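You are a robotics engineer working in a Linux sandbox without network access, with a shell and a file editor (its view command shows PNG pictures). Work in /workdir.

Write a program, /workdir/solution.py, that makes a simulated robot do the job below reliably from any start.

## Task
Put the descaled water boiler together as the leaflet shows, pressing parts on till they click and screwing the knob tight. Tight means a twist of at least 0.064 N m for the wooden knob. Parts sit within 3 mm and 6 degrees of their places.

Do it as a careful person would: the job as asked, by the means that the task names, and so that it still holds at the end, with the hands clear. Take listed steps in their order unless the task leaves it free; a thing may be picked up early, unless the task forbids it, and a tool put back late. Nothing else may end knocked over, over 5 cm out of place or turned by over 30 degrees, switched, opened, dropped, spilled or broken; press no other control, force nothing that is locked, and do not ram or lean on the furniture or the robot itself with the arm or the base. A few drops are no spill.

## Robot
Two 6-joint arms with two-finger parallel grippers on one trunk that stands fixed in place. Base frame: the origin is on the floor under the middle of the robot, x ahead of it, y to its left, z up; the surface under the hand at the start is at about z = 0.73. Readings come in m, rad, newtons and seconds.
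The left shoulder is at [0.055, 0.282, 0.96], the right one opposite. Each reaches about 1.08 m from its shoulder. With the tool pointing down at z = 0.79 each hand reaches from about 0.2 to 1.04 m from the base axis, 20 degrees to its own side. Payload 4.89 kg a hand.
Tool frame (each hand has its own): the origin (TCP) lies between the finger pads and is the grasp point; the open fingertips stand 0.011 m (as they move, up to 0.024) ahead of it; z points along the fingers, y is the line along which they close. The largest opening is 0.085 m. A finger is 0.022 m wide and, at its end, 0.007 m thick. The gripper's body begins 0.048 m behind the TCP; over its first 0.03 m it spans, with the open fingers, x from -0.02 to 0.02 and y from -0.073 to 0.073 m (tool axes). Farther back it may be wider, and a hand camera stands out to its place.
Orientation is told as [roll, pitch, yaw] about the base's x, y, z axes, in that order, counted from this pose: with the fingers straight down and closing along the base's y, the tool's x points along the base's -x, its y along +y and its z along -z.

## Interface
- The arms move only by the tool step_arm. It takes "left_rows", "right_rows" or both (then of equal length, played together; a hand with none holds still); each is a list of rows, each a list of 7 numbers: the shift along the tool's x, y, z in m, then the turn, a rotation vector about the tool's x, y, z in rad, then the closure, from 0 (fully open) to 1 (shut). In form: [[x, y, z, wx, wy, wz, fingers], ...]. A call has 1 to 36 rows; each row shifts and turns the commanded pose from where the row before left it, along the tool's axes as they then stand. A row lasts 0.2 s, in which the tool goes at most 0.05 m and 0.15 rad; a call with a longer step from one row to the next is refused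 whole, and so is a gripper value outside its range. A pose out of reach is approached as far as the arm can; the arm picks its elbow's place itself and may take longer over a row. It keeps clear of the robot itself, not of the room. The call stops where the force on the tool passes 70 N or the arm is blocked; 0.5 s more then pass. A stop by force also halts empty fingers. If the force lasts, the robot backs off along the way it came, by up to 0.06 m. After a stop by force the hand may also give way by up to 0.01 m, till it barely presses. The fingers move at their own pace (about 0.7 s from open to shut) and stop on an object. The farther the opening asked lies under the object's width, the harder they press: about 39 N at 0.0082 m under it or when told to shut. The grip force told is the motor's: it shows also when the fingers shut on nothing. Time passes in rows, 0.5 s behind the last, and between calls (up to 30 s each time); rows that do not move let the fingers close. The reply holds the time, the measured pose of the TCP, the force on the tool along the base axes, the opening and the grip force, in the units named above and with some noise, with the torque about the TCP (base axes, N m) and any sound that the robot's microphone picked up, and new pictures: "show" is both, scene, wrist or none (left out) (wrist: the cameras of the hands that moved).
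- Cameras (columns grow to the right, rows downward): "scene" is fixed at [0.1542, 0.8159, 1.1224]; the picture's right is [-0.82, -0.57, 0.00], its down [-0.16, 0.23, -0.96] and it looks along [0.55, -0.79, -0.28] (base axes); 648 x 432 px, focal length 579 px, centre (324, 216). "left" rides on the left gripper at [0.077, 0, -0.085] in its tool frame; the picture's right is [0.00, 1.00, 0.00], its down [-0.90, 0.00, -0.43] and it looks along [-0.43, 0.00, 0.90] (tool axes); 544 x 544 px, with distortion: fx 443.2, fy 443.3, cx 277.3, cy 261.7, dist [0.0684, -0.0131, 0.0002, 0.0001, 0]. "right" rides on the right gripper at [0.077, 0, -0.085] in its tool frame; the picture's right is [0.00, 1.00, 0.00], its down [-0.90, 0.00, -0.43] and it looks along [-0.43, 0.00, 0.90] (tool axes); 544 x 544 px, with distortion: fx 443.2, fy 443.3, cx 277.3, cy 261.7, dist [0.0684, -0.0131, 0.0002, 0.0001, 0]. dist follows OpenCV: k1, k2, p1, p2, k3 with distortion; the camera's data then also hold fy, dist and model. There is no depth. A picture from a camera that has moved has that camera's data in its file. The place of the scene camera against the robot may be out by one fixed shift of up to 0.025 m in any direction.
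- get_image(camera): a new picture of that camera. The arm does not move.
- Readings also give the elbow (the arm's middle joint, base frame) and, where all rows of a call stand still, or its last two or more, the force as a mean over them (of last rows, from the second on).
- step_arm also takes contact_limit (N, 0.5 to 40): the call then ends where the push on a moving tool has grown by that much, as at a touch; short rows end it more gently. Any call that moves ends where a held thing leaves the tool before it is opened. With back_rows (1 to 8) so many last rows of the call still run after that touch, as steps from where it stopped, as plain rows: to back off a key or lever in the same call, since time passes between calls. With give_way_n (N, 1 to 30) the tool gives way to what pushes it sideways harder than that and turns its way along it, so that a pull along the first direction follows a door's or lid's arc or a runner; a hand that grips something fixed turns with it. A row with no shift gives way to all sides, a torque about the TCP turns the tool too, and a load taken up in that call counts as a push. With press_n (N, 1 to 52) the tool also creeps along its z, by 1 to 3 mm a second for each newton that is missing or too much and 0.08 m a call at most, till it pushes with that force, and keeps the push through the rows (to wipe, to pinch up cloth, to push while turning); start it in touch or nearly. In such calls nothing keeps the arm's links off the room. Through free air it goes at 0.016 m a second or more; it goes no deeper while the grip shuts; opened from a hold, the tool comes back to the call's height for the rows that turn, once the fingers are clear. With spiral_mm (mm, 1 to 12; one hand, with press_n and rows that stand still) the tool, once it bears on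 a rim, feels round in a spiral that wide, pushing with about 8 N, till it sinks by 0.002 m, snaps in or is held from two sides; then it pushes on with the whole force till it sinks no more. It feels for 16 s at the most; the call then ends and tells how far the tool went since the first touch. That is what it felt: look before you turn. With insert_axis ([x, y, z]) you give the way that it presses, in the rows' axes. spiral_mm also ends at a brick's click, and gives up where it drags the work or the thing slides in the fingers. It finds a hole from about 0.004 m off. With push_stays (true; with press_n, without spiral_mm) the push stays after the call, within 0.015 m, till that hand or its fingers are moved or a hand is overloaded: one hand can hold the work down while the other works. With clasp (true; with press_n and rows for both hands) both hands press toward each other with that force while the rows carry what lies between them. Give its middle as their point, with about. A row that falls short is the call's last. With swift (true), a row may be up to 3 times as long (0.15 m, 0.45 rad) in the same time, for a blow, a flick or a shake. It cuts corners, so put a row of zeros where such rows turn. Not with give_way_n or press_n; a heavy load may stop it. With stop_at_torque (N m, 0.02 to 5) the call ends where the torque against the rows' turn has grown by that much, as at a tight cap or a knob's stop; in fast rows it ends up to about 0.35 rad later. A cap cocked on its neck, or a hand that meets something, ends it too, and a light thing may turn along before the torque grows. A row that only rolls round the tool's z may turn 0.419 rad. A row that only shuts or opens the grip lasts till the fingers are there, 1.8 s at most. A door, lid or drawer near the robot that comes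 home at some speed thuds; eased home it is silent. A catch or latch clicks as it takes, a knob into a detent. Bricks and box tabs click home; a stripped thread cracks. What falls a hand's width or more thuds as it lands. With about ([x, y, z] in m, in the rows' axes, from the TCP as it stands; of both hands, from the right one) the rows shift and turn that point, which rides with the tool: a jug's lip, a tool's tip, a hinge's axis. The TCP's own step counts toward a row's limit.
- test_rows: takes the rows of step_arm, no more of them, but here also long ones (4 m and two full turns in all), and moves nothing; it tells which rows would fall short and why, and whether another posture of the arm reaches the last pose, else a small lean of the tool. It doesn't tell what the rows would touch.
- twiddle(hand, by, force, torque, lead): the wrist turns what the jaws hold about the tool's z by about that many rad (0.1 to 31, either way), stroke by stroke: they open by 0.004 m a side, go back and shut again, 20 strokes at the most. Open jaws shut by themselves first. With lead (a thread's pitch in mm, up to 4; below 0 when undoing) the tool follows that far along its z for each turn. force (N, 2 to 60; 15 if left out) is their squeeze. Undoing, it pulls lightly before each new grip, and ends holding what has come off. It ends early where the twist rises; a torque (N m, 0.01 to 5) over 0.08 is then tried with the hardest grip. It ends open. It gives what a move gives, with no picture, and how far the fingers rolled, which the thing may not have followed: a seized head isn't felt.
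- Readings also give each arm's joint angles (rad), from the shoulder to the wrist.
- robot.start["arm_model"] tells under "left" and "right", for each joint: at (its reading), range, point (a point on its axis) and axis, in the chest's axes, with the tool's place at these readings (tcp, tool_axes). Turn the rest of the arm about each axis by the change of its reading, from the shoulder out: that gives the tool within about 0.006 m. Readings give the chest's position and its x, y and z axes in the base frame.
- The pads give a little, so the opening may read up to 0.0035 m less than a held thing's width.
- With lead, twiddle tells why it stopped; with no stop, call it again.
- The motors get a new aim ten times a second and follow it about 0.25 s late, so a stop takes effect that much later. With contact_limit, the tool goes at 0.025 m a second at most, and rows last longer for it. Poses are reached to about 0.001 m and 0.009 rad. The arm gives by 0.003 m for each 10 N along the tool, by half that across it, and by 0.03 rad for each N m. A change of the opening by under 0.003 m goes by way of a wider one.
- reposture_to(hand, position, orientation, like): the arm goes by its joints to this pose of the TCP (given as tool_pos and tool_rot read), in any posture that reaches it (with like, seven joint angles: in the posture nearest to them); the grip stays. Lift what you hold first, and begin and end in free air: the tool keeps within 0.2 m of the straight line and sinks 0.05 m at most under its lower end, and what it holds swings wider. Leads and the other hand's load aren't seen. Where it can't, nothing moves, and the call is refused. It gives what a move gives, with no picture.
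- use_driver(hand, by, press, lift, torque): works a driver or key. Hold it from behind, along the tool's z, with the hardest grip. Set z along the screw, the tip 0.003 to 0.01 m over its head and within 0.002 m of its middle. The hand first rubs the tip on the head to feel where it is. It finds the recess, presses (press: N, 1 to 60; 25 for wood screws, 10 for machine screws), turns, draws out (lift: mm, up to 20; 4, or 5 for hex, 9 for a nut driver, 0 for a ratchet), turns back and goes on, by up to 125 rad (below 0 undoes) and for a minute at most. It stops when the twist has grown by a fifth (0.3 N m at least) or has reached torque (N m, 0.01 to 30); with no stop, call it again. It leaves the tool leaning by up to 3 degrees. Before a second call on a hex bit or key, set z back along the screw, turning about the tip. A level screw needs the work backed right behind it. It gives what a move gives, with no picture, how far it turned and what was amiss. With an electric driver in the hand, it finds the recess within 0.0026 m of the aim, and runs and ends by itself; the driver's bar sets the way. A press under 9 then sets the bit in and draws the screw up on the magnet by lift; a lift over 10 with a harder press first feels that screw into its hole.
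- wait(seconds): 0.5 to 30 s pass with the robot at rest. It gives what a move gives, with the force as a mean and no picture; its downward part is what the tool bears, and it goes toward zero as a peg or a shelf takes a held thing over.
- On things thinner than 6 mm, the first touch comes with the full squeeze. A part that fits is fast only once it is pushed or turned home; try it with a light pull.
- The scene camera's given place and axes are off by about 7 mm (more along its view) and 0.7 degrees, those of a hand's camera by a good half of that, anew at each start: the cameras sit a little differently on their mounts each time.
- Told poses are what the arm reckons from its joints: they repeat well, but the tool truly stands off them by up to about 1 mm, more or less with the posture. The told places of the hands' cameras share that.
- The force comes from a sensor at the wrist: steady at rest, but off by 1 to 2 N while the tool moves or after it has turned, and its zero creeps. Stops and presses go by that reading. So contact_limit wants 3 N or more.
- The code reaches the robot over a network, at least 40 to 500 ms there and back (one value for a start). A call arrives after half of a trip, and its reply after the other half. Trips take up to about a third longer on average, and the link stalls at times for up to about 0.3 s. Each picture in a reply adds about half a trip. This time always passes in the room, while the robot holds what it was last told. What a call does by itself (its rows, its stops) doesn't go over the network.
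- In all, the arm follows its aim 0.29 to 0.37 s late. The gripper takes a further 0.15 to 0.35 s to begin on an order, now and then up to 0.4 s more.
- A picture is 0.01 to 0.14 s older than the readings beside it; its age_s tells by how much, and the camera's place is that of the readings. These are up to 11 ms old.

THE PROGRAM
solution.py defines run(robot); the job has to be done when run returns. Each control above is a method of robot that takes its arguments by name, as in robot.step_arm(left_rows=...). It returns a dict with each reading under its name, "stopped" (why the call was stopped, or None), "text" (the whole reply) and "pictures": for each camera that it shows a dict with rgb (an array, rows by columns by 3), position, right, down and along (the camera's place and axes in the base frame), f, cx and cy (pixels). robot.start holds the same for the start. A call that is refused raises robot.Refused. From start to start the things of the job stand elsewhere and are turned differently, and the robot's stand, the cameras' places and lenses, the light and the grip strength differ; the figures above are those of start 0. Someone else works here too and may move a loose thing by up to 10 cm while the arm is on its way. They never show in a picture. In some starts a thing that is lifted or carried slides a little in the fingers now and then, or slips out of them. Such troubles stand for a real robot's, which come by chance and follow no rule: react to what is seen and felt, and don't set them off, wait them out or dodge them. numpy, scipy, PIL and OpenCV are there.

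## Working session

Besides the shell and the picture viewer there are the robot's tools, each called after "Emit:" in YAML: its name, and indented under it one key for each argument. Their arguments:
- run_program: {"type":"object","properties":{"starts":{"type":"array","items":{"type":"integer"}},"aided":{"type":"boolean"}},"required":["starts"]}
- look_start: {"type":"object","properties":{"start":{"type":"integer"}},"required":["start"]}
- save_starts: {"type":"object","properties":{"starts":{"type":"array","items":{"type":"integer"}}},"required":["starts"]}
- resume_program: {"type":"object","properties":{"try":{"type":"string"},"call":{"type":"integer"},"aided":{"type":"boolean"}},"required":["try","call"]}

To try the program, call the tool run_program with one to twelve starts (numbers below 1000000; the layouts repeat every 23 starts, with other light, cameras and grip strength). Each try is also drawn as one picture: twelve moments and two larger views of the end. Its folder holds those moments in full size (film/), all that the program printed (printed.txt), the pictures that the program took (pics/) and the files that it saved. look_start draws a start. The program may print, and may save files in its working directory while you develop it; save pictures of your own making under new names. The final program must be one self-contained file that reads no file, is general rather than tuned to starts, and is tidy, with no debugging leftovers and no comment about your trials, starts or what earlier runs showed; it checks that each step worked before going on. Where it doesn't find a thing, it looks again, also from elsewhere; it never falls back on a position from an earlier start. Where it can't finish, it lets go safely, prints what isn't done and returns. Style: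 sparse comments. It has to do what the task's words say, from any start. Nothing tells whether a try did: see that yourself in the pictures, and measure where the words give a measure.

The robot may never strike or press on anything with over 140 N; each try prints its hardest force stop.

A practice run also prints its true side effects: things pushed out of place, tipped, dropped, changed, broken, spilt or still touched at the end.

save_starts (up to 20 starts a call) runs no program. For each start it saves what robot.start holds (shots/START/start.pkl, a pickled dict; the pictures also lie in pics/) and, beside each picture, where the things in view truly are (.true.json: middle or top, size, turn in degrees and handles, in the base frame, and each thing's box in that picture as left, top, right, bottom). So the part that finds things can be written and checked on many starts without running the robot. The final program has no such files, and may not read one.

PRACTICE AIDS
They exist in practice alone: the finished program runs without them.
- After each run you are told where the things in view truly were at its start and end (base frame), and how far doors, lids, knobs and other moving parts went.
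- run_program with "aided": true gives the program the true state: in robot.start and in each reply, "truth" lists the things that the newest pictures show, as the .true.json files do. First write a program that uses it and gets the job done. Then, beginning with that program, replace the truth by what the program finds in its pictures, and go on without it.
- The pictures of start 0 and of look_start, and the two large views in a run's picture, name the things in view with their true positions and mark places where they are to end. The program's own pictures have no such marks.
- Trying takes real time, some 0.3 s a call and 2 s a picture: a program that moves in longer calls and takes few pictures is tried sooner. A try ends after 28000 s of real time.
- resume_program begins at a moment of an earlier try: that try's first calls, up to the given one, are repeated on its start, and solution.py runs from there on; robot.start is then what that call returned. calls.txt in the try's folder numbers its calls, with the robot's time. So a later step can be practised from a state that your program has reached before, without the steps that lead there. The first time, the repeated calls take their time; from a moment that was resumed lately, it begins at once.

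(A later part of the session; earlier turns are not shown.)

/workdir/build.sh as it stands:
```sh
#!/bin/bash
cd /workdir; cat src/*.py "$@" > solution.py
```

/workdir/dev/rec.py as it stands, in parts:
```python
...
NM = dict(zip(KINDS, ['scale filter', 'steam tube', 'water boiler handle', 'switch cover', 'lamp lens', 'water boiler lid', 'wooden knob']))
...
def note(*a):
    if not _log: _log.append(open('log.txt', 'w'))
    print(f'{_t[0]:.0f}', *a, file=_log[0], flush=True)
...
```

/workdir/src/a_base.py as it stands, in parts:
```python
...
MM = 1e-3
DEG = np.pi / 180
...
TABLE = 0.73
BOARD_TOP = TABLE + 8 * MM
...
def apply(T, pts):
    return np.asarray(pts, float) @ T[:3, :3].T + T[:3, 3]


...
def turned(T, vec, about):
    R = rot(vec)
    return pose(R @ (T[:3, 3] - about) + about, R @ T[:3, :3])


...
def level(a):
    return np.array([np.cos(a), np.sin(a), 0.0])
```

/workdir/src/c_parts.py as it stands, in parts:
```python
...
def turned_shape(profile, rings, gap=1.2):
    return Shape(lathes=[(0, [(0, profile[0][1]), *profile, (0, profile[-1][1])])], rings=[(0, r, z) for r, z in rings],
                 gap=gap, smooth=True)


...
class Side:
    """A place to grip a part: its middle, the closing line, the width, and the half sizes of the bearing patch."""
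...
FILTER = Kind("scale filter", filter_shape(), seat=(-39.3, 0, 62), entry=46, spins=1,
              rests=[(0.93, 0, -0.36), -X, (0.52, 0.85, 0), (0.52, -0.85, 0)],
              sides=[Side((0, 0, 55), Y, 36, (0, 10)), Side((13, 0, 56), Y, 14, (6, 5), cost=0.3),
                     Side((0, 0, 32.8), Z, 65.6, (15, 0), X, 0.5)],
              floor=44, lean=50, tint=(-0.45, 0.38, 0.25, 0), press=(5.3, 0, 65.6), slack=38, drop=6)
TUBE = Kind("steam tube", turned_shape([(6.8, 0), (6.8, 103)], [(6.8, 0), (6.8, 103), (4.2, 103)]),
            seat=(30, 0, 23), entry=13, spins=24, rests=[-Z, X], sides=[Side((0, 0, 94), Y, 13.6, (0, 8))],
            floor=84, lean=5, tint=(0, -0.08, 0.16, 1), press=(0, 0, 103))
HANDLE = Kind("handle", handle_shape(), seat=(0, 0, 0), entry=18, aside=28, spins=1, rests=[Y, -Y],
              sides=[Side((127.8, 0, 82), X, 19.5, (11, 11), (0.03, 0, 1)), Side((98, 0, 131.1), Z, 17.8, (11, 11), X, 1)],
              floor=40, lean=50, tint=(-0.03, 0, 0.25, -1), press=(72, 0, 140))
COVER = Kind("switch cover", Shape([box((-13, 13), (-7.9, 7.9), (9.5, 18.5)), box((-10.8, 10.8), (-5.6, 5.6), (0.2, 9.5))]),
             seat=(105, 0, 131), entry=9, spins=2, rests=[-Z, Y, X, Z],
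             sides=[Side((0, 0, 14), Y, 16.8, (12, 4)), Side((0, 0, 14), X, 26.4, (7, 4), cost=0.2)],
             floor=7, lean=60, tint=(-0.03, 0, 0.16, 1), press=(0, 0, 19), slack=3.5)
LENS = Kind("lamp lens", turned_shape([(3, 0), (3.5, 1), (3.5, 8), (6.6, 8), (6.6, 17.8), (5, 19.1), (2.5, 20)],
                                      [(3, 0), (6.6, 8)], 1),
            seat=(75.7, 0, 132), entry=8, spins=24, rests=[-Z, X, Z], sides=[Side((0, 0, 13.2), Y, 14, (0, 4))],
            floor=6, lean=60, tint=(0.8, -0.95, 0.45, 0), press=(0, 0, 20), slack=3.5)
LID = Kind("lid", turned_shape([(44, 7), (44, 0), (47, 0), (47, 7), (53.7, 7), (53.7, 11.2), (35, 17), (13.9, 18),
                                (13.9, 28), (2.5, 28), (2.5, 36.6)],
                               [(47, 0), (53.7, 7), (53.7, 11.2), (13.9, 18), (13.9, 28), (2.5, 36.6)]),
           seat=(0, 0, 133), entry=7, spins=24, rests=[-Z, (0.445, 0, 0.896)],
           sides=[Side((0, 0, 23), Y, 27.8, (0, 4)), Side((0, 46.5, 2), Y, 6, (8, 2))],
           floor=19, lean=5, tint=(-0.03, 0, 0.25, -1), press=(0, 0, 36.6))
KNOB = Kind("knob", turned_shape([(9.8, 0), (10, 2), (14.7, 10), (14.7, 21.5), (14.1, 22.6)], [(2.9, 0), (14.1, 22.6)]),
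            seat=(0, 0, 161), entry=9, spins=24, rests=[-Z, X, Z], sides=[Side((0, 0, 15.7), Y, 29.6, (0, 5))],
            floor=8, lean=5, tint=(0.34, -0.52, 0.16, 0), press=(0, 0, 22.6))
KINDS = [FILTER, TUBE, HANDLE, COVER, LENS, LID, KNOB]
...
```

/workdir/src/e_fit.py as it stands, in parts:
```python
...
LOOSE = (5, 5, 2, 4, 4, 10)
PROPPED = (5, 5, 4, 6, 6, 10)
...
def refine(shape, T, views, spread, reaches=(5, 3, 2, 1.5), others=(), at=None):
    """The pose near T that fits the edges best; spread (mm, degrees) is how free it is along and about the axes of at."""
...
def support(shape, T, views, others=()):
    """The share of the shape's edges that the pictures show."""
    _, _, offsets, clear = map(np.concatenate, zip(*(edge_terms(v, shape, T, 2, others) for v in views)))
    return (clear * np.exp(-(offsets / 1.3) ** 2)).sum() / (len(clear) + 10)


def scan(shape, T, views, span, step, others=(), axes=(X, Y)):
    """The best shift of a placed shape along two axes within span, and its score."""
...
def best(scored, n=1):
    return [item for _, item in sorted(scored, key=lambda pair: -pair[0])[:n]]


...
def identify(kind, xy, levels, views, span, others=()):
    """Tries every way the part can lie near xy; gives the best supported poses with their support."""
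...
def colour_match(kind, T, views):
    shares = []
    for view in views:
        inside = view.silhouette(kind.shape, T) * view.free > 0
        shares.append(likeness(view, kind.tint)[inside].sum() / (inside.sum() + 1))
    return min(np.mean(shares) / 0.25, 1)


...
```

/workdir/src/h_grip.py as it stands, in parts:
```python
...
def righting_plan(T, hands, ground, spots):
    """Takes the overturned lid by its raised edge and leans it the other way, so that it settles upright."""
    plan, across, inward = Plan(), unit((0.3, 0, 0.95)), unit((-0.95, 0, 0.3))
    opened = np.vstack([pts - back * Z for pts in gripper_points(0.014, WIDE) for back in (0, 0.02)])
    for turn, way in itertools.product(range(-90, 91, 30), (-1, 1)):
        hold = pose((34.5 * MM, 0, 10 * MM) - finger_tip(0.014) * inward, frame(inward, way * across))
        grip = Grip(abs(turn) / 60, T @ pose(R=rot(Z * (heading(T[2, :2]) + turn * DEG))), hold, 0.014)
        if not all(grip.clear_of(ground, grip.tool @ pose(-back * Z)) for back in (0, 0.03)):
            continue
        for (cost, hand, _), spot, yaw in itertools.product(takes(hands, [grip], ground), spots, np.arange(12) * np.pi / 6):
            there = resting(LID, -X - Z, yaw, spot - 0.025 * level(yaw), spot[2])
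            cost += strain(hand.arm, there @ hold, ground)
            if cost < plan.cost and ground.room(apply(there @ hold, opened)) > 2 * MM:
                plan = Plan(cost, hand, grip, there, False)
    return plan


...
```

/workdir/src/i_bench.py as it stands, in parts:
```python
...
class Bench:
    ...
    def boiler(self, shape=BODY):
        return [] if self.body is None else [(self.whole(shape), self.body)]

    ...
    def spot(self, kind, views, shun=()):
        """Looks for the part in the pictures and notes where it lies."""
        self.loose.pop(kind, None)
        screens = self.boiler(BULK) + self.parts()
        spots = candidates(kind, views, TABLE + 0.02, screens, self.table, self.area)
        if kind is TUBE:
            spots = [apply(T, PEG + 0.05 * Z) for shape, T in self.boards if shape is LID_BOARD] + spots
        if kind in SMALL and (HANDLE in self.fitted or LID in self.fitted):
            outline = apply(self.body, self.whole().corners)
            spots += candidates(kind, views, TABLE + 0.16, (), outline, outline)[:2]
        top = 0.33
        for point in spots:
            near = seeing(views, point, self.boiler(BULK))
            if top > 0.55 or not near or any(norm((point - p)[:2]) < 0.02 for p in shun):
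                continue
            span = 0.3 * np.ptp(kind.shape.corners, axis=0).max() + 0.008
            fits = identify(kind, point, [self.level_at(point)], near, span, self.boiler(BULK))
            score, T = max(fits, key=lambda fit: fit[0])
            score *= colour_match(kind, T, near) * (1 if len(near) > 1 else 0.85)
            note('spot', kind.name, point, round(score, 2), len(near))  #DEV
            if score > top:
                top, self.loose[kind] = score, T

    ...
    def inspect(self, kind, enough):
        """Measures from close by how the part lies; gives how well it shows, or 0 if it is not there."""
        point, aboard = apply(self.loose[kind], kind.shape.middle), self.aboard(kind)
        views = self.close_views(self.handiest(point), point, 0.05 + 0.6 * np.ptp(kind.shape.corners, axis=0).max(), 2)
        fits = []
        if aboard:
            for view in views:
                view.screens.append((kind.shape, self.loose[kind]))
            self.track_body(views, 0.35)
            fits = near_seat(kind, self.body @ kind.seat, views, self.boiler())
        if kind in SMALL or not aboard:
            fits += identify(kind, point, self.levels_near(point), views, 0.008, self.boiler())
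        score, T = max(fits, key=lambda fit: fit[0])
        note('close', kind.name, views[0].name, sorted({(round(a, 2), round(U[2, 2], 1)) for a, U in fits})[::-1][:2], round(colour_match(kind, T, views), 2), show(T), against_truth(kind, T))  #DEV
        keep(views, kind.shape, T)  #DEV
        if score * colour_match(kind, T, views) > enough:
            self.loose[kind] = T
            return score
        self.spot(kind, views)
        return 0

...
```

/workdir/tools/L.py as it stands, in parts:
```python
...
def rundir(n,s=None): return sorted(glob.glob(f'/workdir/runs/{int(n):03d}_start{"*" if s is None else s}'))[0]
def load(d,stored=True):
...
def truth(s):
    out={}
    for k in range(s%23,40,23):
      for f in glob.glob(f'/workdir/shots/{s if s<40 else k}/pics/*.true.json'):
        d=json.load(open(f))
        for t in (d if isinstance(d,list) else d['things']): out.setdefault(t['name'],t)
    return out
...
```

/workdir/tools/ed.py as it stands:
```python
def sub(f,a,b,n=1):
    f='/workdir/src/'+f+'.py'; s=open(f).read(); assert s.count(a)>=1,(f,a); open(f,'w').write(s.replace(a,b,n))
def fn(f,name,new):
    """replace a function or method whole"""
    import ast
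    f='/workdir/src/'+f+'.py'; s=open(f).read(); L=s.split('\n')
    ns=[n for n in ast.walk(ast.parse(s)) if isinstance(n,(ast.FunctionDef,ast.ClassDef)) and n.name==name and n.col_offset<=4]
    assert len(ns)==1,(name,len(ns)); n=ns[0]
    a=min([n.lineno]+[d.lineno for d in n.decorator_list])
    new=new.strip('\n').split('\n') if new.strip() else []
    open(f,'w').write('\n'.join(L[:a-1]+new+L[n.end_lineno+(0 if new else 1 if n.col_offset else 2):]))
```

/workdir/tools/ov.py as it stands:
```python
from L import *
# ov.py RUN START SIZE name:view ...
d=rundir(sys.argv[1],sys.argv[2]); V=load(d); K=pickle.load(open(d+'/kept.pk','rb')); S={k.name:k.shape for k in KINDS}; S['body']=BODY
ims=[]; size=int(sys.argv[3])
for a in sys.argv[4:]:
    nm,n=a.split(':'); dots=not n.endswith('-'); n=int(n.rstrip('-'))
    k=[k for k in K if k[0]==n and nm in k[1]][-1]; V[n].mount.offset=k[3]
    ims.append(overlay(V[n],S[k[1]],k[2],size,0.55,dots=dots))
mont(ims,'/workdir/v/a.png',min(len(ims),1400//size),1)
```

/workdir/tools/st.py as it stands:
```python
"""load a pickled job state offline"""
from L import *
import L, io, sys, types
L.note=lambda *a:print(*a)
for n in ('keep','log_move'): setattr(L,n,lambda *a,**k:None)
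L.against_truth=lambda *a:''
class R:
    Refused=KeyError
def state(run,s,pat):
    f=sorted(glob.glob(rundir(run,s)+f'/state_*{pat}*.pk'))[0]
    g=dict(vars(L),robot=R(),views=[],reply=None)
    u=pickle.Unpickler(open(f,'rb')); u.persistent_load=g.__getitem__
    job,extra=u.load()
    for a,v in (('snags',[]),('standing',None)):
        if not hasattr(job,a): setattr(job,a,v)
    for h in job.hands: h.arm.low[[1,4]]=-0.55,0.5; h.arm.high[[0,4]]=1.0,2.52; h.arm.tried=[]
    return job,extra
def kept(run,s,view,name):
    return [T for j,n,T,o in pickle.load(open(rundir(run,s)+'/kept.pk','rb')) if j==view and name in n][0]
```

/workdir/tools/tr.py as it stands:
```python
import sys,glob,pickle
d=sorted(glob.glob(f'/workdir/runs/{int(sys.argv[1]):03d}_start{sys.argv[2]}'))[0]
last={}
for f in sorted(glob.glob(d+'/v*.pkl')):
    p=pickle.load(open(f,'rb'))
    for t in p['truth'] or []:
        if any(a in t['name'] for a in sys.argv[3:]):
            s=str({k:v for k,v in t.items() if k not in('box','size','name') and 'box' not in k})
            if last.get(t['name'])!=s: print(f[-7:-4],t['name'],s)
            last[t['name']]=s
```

```bash
cd /workdir && f(){ W=175 ./lg 29 $1 | sed -n '/FORCED/,$p' | grep -v " boards \| body \| plan \| probe\| push\| twi\| sits\| direct" | sed 's/ \[[-0-9. ]*\] \[[-0-9. ]*\] TRUTH/ TR/' | head -$2; echo; }; f 109 42; f 112 34;  ./py tools/tr.py 29 109 "boiler lid" | grep -v board | cut -c1-90 | head -12; grep -h thud runs/029_start109/log.txt | cut -c1-150 | head
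```

```text
156 FORCED lid 0.081
156 TROUBLE the lid was let go 0.081 off
236 close lid 48 [(0.52, -0.9), (0.46, -0.9)] 1 TR [-0.4  0.1  0.9] tilt 153.6/153
236 detour 1.59 [0.5518 0.3556 0.7719] [  0.  153.6   0. ]
257 hover 50 0.48 [ 0.  -0.1]
263 TROUBLE the lid slipped out of the fingers
343 close lid 69 [(0.62, -0.9), (0.56, -0.9)] 1 TR [-0.1 -0.2  1.4] tilt 153.6/153
349 hover 71 0.45 [ 0.9 -0.1]
360 in hand 72 0.54 TR [-1.   0.5  0.1] tilt 44.8/45
390 close lid 73 [(0.75, 1.0), (0.69, 1.0)] 1 [ 0.5652 -0.2981  0.7376] -0.0 TRUTH [ 0.2 -0.1 -0.1] tilt 0.0/0
396 hover 75 0.7 [0.3 0.1]
407 FORCED lid 0.046
407 TROUBLE the lid was let go 0.046 off
481 close lid 94 [(0.44, -0.9), (0.4, -0.9)] 1 TR [ 0.6  0.7 -1.5] tilt 153.6/171
490 close lid 96 [(0.44, -0.9), (0.41, -0.9)] 1 TR [ 0.1 -1.3 -3.1] tilt 153.6/171
499 close lid 98 [(0.34, -0.9), (0.32, -0.9)] 1 TR [-0.1 -0.6 -4.5] tilt 153.6/171
509 close lid 100 [(0.24, 1.0), (0.23, 1.0)] 0.97 TR [-34.4 205.4 120.5] tilt 2.7/171
522 close lid 102 [(0.25, -0.9), (0.23, -0.9)] 1 TR [-0.1 16.8 -5.9] tilt 153.6/171
598 close lid 122 [(0.34, -0.9), (0.33, -0.9)] 1 TR [ 0.4  0.4 -3.8] tilt 153.6/171
607 close lid 124 [(0.36, -0.9), (0.34, -0.9)] 1 TR [ 1.1 -0.2 -3.2] tilt 153.6/171
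629 close lid 126 [(0.46, 1.0), (0.31, 1.0)] 1 TR [-40.3 212.7 116.9] tilt 1.1/171
636 hover 128 0.46 [ 0.  -0.1]
640 TROUBLE the fingers missed the lid
650 close lid 129 [(0.34, 1.0), (0.3, 1.0)] 1 [ 0.6115 -0.032   0.8583] -161.6 TRUTH [-40.4 212.8 116.6] tilt 0.7/171
669 close lid 131 [(0.15, -0.9), (0.14, -0.9)] 1 TR [-232.2  283.8  -13.7] tilt 153.6/171
745 close lid 151 [(0.43, -0.9), (0.4, -0.9)] 1 TR [ 0.4  0.3 -2.1] tilt 153.6/171
754 close lid 153 [(0.45, -0.9), (0.42, -0.9)] 1 TR [ 0.7 -1.5 -3. ] tilt 153.6/171
762 close lid 155 [(0.44, -0.9), (0.43, -0.9)] 1 TR [ 0.8 -1.9 -2.9] tilt 153.6/171
772 close lid 157 [(0.23, 1.0), (0.22, 1.0)] 1 TR [-35.4 224.4 124.1] tilt 1.7/171
784 close lid 159 [(0.34, -0.9), (0.33, -0.9)] 1 TR [ 4.1 -2.3 -6.2] tilt 153.6/171
861 close lid 179 [(0.33, -0.9), (0.32, -0.9)] 1 TR [-0.9  3.3 -6.2] tilt 153.6/171
870 close lid 181 [(0.34, -0.9), (0.33, -0.9)] 1 TR [ 0.1 -0.1 -3.7] tilt 153.6/171
879 close lid 183 [(0.34, -0.9), (0.33, -0.9)] 1 TR [ 1.7  0.8 -3.1] tilt 153.6/171
889 close lid 185 [(0.41, 1.0), (0.29, 1.0)] 1 TR [-39.9 213.4 116.6] tilt 1.8/171
900 close lid 187 [(0.13, -0.9), (0.12, -0.9)] 0.64 TR [-227.   170.3  -12.9] tilt 153.6/171
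977 close lid 207 [(0.4, -0.9), (0.37, -0.9)] 1 TR [ 0.6  0.  -2.7] tilt 153.6/171
984 hover 209 0.19 [-0.3 -0.7]
984 TROUBLE the lid has moved
995 close lid 210 [(0.37, -0.9), (0.36, -1.0)] 1 TR [ 0.8 -0.  -4.1] tilt 153.6/171
1071 close lid 230 [(0.41, -0.9), (0.39, -0.9)] 1 TR [ 0.5 -2.2 -4. ] tilt 153.6/171
1079 close lid 232 [(0.45, -0.9), (0.41, -0.9)] 1 TR [ 0.8 -1.7 -2.8] tilt 153.6/171
1088 close lid 234 [(0.44, -0.9), (0.41, -0.9)] 1 TR [ 0.2 -1.5 -3.2] tilt 153.6/171

111 FORCED lid 0.091
111 TROUBLE the lid was let go 0.091 off
187 close lid 45 [(0.61, -0.9), (0.55, -0.9)] 1 TR [-0.2  0.2  1.1] tilt 153.6/153
187 detour 1.57 [0.6228 0.3659 0.7719] [-150.   153.6    0. ]
212 hover 47 0.56 [ 0.2 -0. ]
221 in hand 48 0.34 TR [-1.2 -2.7 -5. ] tilt 153.4/152
235 close lid 49 [(0.57, -0.9), (0.52, -0.9)] 1 TR [0.1 0.5 0.3] tilt 153.6/153
252 hover 51 0.58 [2.3 1.5]
262 in hand 52 0.59 TR [ 3.2  0.4 -0.1] tilt 44.6/45
294 close lid 53 [(0.78, 1.0), (0.72, 1.0)] 1 [0.623  0.3814 0.7371] -0.1 TRUTH [-0.   0.4 -0.6] tilt 0.0/0
302 hover 55 0.68 [0.3 0.2]
313 FORCED lid 0.038
313 TROUBLE the lid was let go 0.038 off
392 close lid 74 [(0.74, 1.0), (0.73, 1.0)] 1 TR [ 0.2 -0.2 -0.8] tilt 8.7/9
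401 hover 76 0.62 [0.3 0.3]
409 in hand 77 0.64 TR [-0.1  0.4 -1.2] tilt 0.4/0
411 in hand 78 0.65 TR [ 0.   0.  -0.3] tilt 0.2/0
434 close knob 79 [(0.37, -0.1), (0.35, -0.0)] 1 TR [-1.3  1.3  1.4] tilt 96.8/60
444 close knob 81 [(0.37, 0.0), (0.36, 0.0)] 1 TR [ 1.8 -1.7 -0.1] tilt 90.0/60
456 close knob 83 [(0.41, 0.0), (0.38, 0.1)] 1 TR [2.7 1.8 0.5] tilt 90.0/60
532 close knob 103 [(0.37, -0.1), (0.36, -0.0)] 1 TR [-1.3  1.3  1.4] tilt 96.3/60
542 close knob 105 [(0.34, -0.0), (0.33, -0.1)] 1 TR [ 0.6 -1.1  1.2] tilt 90.0/60
552 close knob 107 [(0.38, -0.0), (0.35, 0.0)] 1 TR [2.  1.8 0.3] tilt 90.0/60
562 close knob 109 [(0.43, -1.0), (0.4, -1.0)] 0.0 TR [ -37.2 -114.6  135.1] tilt 180.0/60
575 close knob 111 [(0.37, -0.0), (0.34, -0.1)] 1 TR [ 0.4 -1.1  1.3] tilt 90.0/60
650 close knob 131 [(0.37, -0.0), (0.35, -0.1)] 1 TR [ 0.4 -1.5  1.6] tilt 90.0/60
662 close knob 133 [(0.37, 0.0), (0.36, -0.0)] 1 TR [ 1.9 -1.7 -0.5] tilt 90.0/60
672 close knob 135 [(0.36, -0.0), (0.34, 0.0)] 1 TR [2.9 2.1 1.3] tilt 90.0/60
682 close knob 137 [(0.4, -1.0), (0.35, 0.0)] 0.0 TR [ -37.6 -114.2  135.7] tilt 180.0/60
757 close knob 157 [(0.35, -0.0), (0.35, -0.1)] 1 TR [-1.6  1.3  1.5] tilt 97.9/60
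766 close knob 159 [(0.4, 0.0), (0.35, -0.0)] 1 TR [-1.1 -0.7  0.9] tilt 90.0/60
766 detour 4.86 [0.606  0.3561 0.7527] [30. 90.  0.]
766 awkward 2.06
774 hover 161 0.35 [-0.7  0.1]

000 water boiler lid {'centre': [0.739, 0.347, 0.756], 'yaw': 2.0, 'tilt': 0, 'foot_top_z'
030 water boiler lid {'centre': [0.731, 0.152, 0.755], 'yaw': -88.0, 'tilt': 153, 'foot_to
051 water boiler lid {'centre': [0.674, 0.153, 0.755], 'yaw': -97.0, 'tilt': 153, 'foot_to
072 water boiler lid {'centre': [0.573, -0.312, 0.804], 'yaw': -120.0, 'tilt': 45, 'foot_t
073 water boiler lid {'centre': [0.565, -0.298, 0.756], 'yaw': -111.0, 'tilt': 0, 'foot_to
076 water boiler lid {'centre': [0.652, -0.245, 0.76], 'yaw': 122.0, 'tilt': 171, 'foot_to
474 water boiler lid {'centre': [0.65, -0.226, 0.758], 'yaw': 117.0, 'tilt': 171, 'foot_to
682 water boiler lid {'centre': [0.571, -0.295, 0.772], 'yaw': -1.0, 'tilt': 176, 'foot_to
```

```bash
cd /workdir && ./lg 29 109 236 264 | cut -c1-150; ./lg 29 112 187 228 | cut -c1-150; ./lg 28 109 393 402 | cut -c1-150; ./py tools/ov.py 29 112 460 lid:48 lid:48- lid:52-
```

```text
236    mv l 14  [0.7298 0.1527 0.8691] err [-0.2  0.6 -1.1] 3 F [-0. -0. -2.] gap 85.1  
236 close lid 48 [(0.52, -0.9), (0.46, -0.9)] 1 [0.7371 0.157  0.7723] [-143.2  153.6   -0. ] TRUTH [-0.4  0.1  0.9] tilt 153.6/153
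236 direct lid 3.18
236 detour 1.59 [0.5518 0.3556 0.7719] [  0.  153.6   0. ]
236 plan ('left', array([ -0. ,  46.5, -19. ]), array([0., 0., 1.]), array([-0.36, -0.27, -0.9 ]), array([-0.72, -0.54,  0.44]))
257    mv l 6  [0.7163 0.1993 0.8189] err [ 0.3  0.  -0.4] 6 F [-1. -3. -2.] gap 15.2  
257 hover 50 0.48 [ 0.  -0.1]
259    mv l 2 5 [0.7163 0.1993 0.7889] err [ 0.3  0.1 -0.4] 6 F [1. 0. 1.] gap 15.2  
261    mv l 1  [0.7163 0.1994 0.7889] err [ 0.2  0.2 -0.3] 7 F [ 1. -0.  1.] gap 5.6  
262    mv l 3  [0.7156 0.1995 0.8242] err [-0.6  0.2  0.1] 4 F [ 0. -0. -0.] gap 2.3  
263    mv l 15  [0.7158 0.2001 0.828 ] err [ 171.8 -202.    19. ] 1117 F [1. 0. 1.] gap 0.0 row 2 (left hand): the held thing left the tool; the comma
263 TROUBLE the lid slipped out of the fingers
187    mv l 17  [0.8023 0.1815 0.87  ] err [-0.2 -0.2 -0.1] 3 F [0. 0. 1.] gap 84.8  
187 close lid 45 [(0.61, -0.9), (0.55, -0.9)] 1 [0.7993 0.1886 0.7725] [-64.6 153.6  -0. ] TRUTH [-0.2  0.2  1.1] tilt 153.6/153
187 direct lid inf
187 detour 1.57 [0.6228 0.3659 0.7719] [-150.   153.6    0. ]
187 plan ('left', array([ -0. ,  46.5, -19. ]), array([0., 0., 1.]), array([ 0.19, -0.4 , -0.9 ]), array([ 0.14, -0.89,  0.43]))
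212    mv l 32  [0.8411 0.206  0.825 ] err [0.3 0.2 0.1] 5 F [ 1. -1. -3.] gap 14.7  
212 hover 47 0.56 [ 0.2 -0. ]
214    mv l 2 5 [0.8412 0.2058 0.795 ] err [0.1 0.1 0.1] 7 F [ 0. -0.  0.] gap 14.7  
216    mv l 1  [0.8411 0.2057 0.7947] err [-0.  -0.1 -0.2] 5 F [ 0. -1.  0.] gap 5.1  
217    mv l 3  [0.8415 0.2058 0.8296] err [ 0.4  0.1 -0.2] 3 F [ 1.  0. -1.] gap 5.1  
221    mv l 16  [0.6534 0.3293 0.8092] err [ 0.  -0.5  0.4] 2 F [0. 1. 1.] gap 4.8  
221 in hand 48 0.34 [-0.1  0.  -0. ] [-0.   0.1  0. ] TRUTH [-1.2 -2.7 -5. ] tilt 153.4/152
222    mv l 1  [0.653  0.3296 0.8007] err [-0.3 -0.1 -0.1] 4 F [0. 0. 1.] gap 4.8  
226    mv l 13 3 [0.6533 0.33   0.7865] err [0.  0.3 0.7] 4 F [ 0. -1. -1.] gap 4.8  
227    mv l 1  [0.6533 0.33   0.7866] err [0.  0.2 0.5] 2 F [ 0.  0. -0.] gap 14.1  
228    mv l 3  [0.6528 0.3295 0.8218] err [-0.5 -0.4  0.5] 3 F [-0. -0. -0.] gap 14.1  
393    mv r 7  [ 0.5932 -0.3275  0.8242] err [-0.  -0.7 -0.2] 3 F [-2.  1.  2.] gap 23.1  
393 hover 81 0.56 [ 0.  -0.2]
396    mv r 2 5 [ 0.577  -0.318   0.8001] err [-0.2 -0.1 -0.7] 3 F [-0. -0.  0.] gap 23.1  
398    mv r 1  [ 0.5769 -0.318   0.8001] err [-0.2 -0.1 -0.4] 2 F [ 0. -1. -0.] gap 12.9  
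399    mv r 3  [ 0.5765 -0.3181  0.8352] err [-0.5 -0.1 -0.1] 2 F [-0. -1. -1.] gap 12.9  
401    mv r 27  [ 0.6365 -0.2475  0.9894] err [ 120.9 -577.9  155.7] 1649 F [-2. -1. -0.] gap 0.0 row 8 (right hand): the held thing left the tool; th
401 TROUBLE the lid slipped out of the fingers
```

View /workdir/v/a.png

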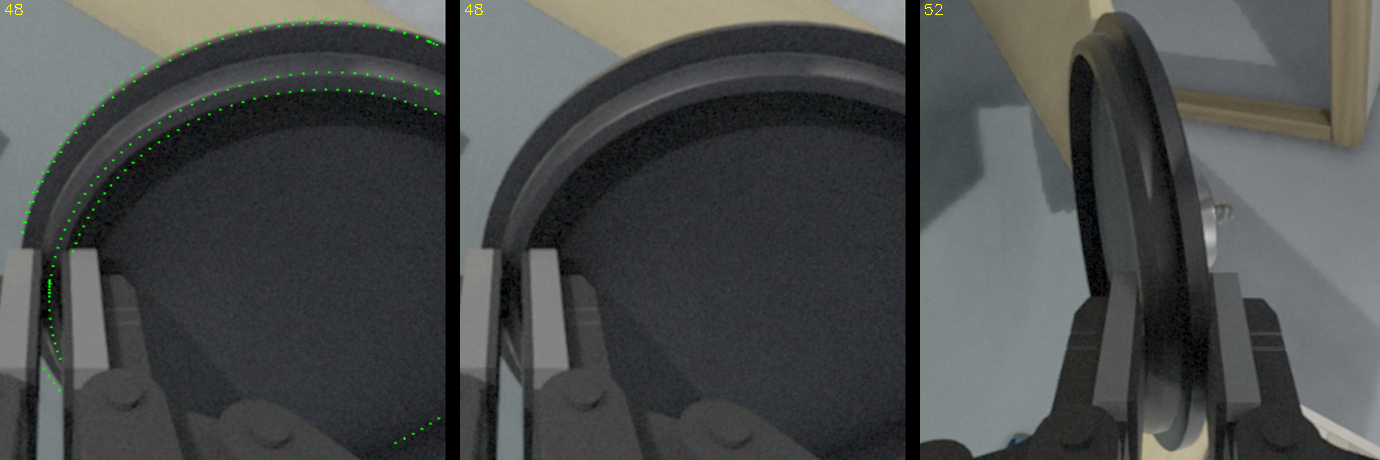

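```bash
cd /workdir && cat > /tmp/e7.py <<'EOF'
from ed import *
sub('c_parts', "Side((0, 46.5, 2), Y, 6, (8, 2))", "Side((0, 46.5, 3), Y, 6, (8, 2), cost=4)")
sub('h_grip', "(34.5 * MM, 0, 10 * MM)", "(32 * MM, 0, 10.8 * MM)")
fn('e_fit', 'propped', '''
def propped(shape, T, views, others, lean=9):
    """Fits that lean from T, as across an edge."""
    fits = []
    for a in np.arange(6) * np.pi / 3:
        _, fit = scan(shape, turned(T, lean * DEG * level(a), apply(T, shape.middle)), views, 4 * MM, MM, others)
        fit = refine(shape, fit, views, PROPPED, (8, 6, 4, 3, 2, 1.5), others)
        fits.append((support(shape, fit, views, others) - 0.1, fit))
    return fits


def askew(shape, fits, views, others):
    """Fits that lean further and further from the best of the given ones."""
    found = propped(shape, *best(fits), views, others, 24)
    for lean in (14, 6):
        found += propped(shape, *best(found), views, others, lean)
    return found
''')
sub('i_bench', '''        score, T = max(fits, key=lambda fit: fit[0])
        note('close\'''', '''        if 0.25 < max(score for score, _ in fits) < 0.52:
            fits += askew(kind.shape, fits, views, self.boiler())
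        score, T = max(fits, key=lambda fit: fit[0])
        note('close\'''')
sub('i_bench', "if score * colour_match(kind, T, views) > enough:", "if score * colour_match(kind, T, views) > (0.52 if aboard and kind is LID else enough):")
EOF
./py /tmp/e7.py; cat > /tmp/t.py <<'EOF'
from st import *
for run,s,k,ns in ((29,109,LID,(94,96,98,122,151,179)),(29,112,KNOB,(79,81,83,103,105)),(28,109,LID,(75,77))):
    d=rundir(run,s); import L
    g=glob.glob; L.glob.glob=lambda p:[f'{d}/v{n+i:03d}.pkl' for n in ns for i in (0,1)]
    V=load(d); L.glob.glob=g
    for j,n in enumerate(ns):
        vs=V[2*j:2*j+2]; T=kept(run,s,n,k.name); t=time.time()
        sc,U=max(askew(k.shape,[(0,T)],vs,()),key=lambda f:f[0]); tr=vs[0].truth.get(NM[k]) or vs[1].truth[NM[k]]
        print(s,n,round(support(k.shape,T,vs),2),round(sc,2),((apply(U,k.shape.middle)-tr['centre'])/MM).round(1),round(np.arccos(U[2,2])/DEG),tr['tilt'],round(time.time()-t,1))
EOF
./py /tmp/t.py
```

```text
109 94 0.44 0.44 [ 1.2 -2.7 -6.4] 168 171 1.1
109 96 0.44 0.43 [ 0.3 -0.8 -3.5] 173 171 1.1
109 98 0.34 0.4 [-0.9  0.6 -1.8] 172 171 1.1
109 122 0.34 0.36 [ 0.9  0.8 -2.5] 174 171 1.2
109 151 0.43 0.34 [-0.3  2.3 -6.6] 170 171 1.2
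109 179 0.33 0.34 [ 0.   1.8 -5.6] 174 171 1.3
112 79 0.39 0.29 [-1.4  1.3  1.4] 99 60 0.7
112 81 0.37 0.28 [ 1.8 -1.7  0.3] 85 60 0.7
112 83 0.41 0.34 [2.5 1.5 0.4] 86 60 0.7
112 103 0.39 0.3 [-1.4  1.3  1.4] 98 60 0.7
112 105 0.31 0.23 [ 0.5 -0.8  2. ] 85 60 0.7
109 75 0.39 0.39 [-0.1  1.9 -3.7] 146 145 1.2
109 77 0.41 0.37 [-1.2  2.6 -4.8] 144 145 1.2
```

```bash
cd /workdir && cat >> tools/st.py <<'EOF'
def some(run,s,ns):
    d=rundir(run,s); g=glob.glob; glob.glob=lambda p:[f'{d}/v{n:03d}.pkl' for n in ns]
    try: return load(d)
    finally: glob.glob=g
EOF
cat > /tmp/t.py <<'EOF'
from st import *
C=[(28,107,72),(28,109,48),(28,109,79),(29,109,48),(29,109,69),(29,112,45),(29,112,49)]
D=[(some(r,s,(n,n+1)),kept(r,s,n,'lid')) for r,s,n in C]
U=[(some(r,s,(n,n+1)),kept(r,s,n,'lid')) for r,s,n in [(28,109,54),(28,109,100),(29,112,53),(29,112,74)]]
top=[(53.7,7),(53.7,11.2),(35,17),(13.9,18),(13.9,28),(2.5,28),(2.5,36.6)]; tr=[(53.7,7),(53.7,11.2),(13.9,18),(13.9,28),(2.5,36.6)]
def ev(p,r):
    sh=turned_shape(p+top,r+tr)
    f=lambda D:[support(sh,refine(sh,T,vs,LOOSE,(4,3,2,1.5)),vs) for vs,T in D]
    a=f(D); print(p,r,np.round(a,2),round(np.mean(a),3),round(np.mean(f(U)),3))
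ev([(44,7),(44,0),(47,0),(47,7)],[(47,0)])
for ri in (43.5,44,44.5,45,45.5):
  for rb in (48.5,49.5):
    ev([(ri,7),(ri,0),(47,0),(rb,3.5),(rb,7)],[(ri,0)])
ev([(44.5,7),(44.5,0),(47,0),(49,3.5),(49,7)],[(44.5,0),(47,0)])
ev([(44.5,7),(44.5,0),(47,0),(49,3.5),(49,7)],[(44.5,0),(44.5,7)])
ev([(44.5,7),(44.5,0),(47,0),(49,3.5),(49,7)],[(44.5,0),(49,3.5)])
EOF
./py /tmp/t.py; ./py tools/ov.py 29 112 340 knob:79 knob:80 knob:83- knob:84-
```

```text
[(44, 7), (44, 0), (47, 0), (47, 7)] [(47, 0)] [0.56 0.58 0.65 0.52 0.62 0.62 0.58] 0.589 0.764
[(43.5, 7), (43.5, 0), (47, 0), (48.5, 3.5), (48.5, 7)] [(43.5, 0)] [0.44 0.52 0.53 0.5  0.52 0.51 0.5 ] 0.501 0.764
[(43.5, 7), (43.5, 0), (47, 0), (49.5, 3.5), (49.5, 7)] [(43.5, 0)] [0.51 0.54 0.57 0.52 0.59 0.59 0.52] 0.547 0.764
[(44, 7), (44, 0), (47, 0), (48.5, 3.5), (48.5, 7)] [(44, 0)] [0.54 0.56 0.55 0.55 0.61 0.57 0.54] 0.559 0.764
[(44, 7), (44, 0), (47, 0), (49.5, 3.5), (49.5, 7)] [(44, 0)] [0.58 0.59 0.61 0.57 0.64 0.64 0.57] 0.6 0.764
[(44.5, 7), (44.5, 0), (47, 0), (48.5, 3.5), (48.5, 7)] [(44.5, 0)] [0.65 0.68 0.73 0.66 0.73 0.69 0.68] 0.687 0.764
[(44.5, 7), (44.5, 0), (47, 0), (49.5, 3.5), (49.5, 7)] [(44.5, 0)] [0.69 0.7  0.77 0.67 0.79 0.76 0.7 ] 0.727 0.764
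[(45, 7), (45, 0), (47, 0), (48.5, 3.5), (48.5, 7)] [(45, 0)] [0.68 0.67 0.75 0.66 0.68 0.7  0.7 ] 0.692 0.764
[(45, 7), (45, 0), (47, 0), (49.5, 3.5), (49.5, 7)] [(45, 0)] [0.69 0.69 0.77 0.67 0.75 0.75 0.71] 0.718 0.764
[(45.5, 7), (45.5, 0), (47, 0), (48.5, 3.5), (48.5, 7)] [(45.5, 0)] [0.55 0.58 0.58 0.58 0.54 0.58 0.61] 0.574 0.764
[(45.5, 7), (45.5, 0), (47, 0), (49.5, 3.5), (49.5, 7)] [(45.5, 0)] [0.55 0.6  0.61 0.57 0.59 0.63 0.61] 0.595 0.764
[(44.5, 7), (44.5, 0), (47, 0), (49, 3.5), (49, 7)] [(44.5, 0), (47, 0)] [0.59 0.63 0.65 0.6  0.68 0.64 0.63] 0.631 0.764
[(44.5, 7), (44.5, 0), (47, 0), (49, 3.5), (49, 7)] [(44.5, 0), (44.5, 7)] [0.57 0.64 0.66 0.65 0.71 0.61 0.63] 0.639 0.764
[(44.5, 7), (44.5, 0), (47, 0), (49, 3.5), (49, 7)] [(44.5, 0), (49, 3.5)] [0.6  0.67 0.7  0.65 0.74 0.67 0.66] 0.669 0.764
```

View /workdir/v/a.png

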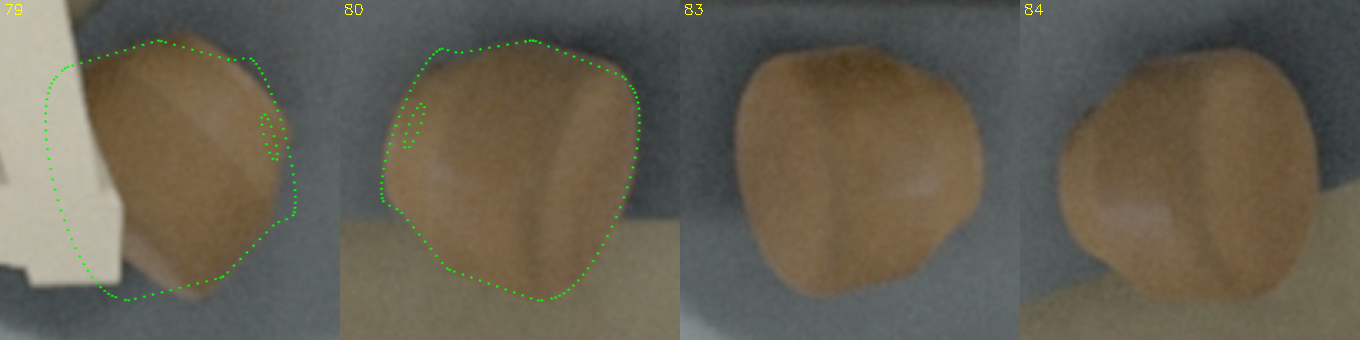

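```bash
cd /workdir && cat > /tmp/e8.py <<'EOF'
from ed import *
sub('c_parts', '''[(44, 7), (44, 0), (47, 0), (47, 7), (53.7, 7), (53.7, 11.2), (35, 17), (13.9, 18),
                                (13.9, 28), (2.5, 28), (2.5, 36.6)],
                               [(47, 0),''', '''[(44.7, 7), (44.7, 0), (47, 0), (49.5, 3.5), (49.5, 7), (53.7, 7), (53.7, 11.2), (35, 17),
                                (13.9, 18), (13.9, 28), (2.5, 28), (2.5, 36.6)],
                               [(44.7, 0),''')
sub('c_parts', "Side((0, 46.5, 3), Y, 6,", "Side((0, 46.7, 3), Y, 5.5,")
sub('c_parts', "spins=24, rests=[-Z, X, Z], sides=[Side((0, 0, 15.7), Y, 29.6, (0, 5))],\n", "spins=24, rests=[-Z, X, Z, (0.87, 0, -0.49)],\n            sides=[Side((0, 0, 15.7), Y, 29.6, (0, 5))],\n")
EOF
./py /tmp/e8.py; cat > /tmp/t.py <<'EOF'
from st import *
for run,s,k,ns in ((29,109,LID,(94,96,98,122,151,179)),(29,112,KNOB,(79,81,83,103,105)),(28,109,LID,(75,77))):
    for n in ns:
        vs=some(run,s,(n,n+1)); T=kept(run,s,n,k.name); t=time.time()
        fits=identify(k,apply(T,k.shape.middle),[TABLE,BOARD_TOP],vs,0.008); a=max(f[0] for f in fits)
        if a<0.52: fits+=askew(k.shape,fits,vs,())
        sc,U=max(fits,key=lambda f:f[0]); tr=vs[0].truth.get(NM[k]) or vs[1].truth[NM[k]]
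        print(s,n,round(a,2),round(sc,2),((apply(U,k.shape.middle)-tr['centre'])/MM).round(1),round(np.arccos(U[2,2])/DEG),tr['tilt'],round(time.time()-t,1))
EOF
./py /tmp/t.py; cat > /tmp/cfg.py <<'EOF'
ORDER = [FILTER, TUBE, HANDLE, COVER, LENS]
DROPS = {FILTER: [(0.11, 0.16)], TUBE: [(0.1, 0.18)], HANDLE: [(0.0, 0.1)], COVER: [(-0.02, 0.04)], LENS: [(-0.01, 0.015)]}
EOF
./build.sh dev/rec.py dev/drop.py /tmp/cfg.py; python3 -c "import solution"
```

```text
109 94 0.45 0.64 [0.3 0.4 1.2] 172 171 2.8
109 96 0.41 0.63 [-0.1  0.3  0.8] 172 171 2.8
109 98 0.34 0.63 [-0.   0.1  1. ] 172 171 2.7
109 122 0.36 0.36 [-0.4 -1.6 -2.6] 167 171 2.7
109 151 0.43 0.63 [0.2 0.1 0.9] 172 171 2.7
109 179 0.36 0.67 [-0.  -0.   1.1] 172 171 2.7
112 79 0.53 0.53 [-0.7  0.2  0.1] 61 60 1.3
112 81 0.61 0.61 [-0.8  0.1 -0.2] 61 60 1.3
112 83 0.61 0.61 [-0.9 -0.2 -0.5] 61 60 1.4
112 103 0.5 0.5 [-0.8  0.2 -0. ] 61 60 2.1
112 105 0.49 0.49 [-0.5  0.1 -0.5] 61 60 1.9
109 75 0.71 0.71 [0.3 0.7 1.2] 145 145 1.6
109 77 0.38 0.72 [0.3 0.6 0.9] 145 145 2.6
```

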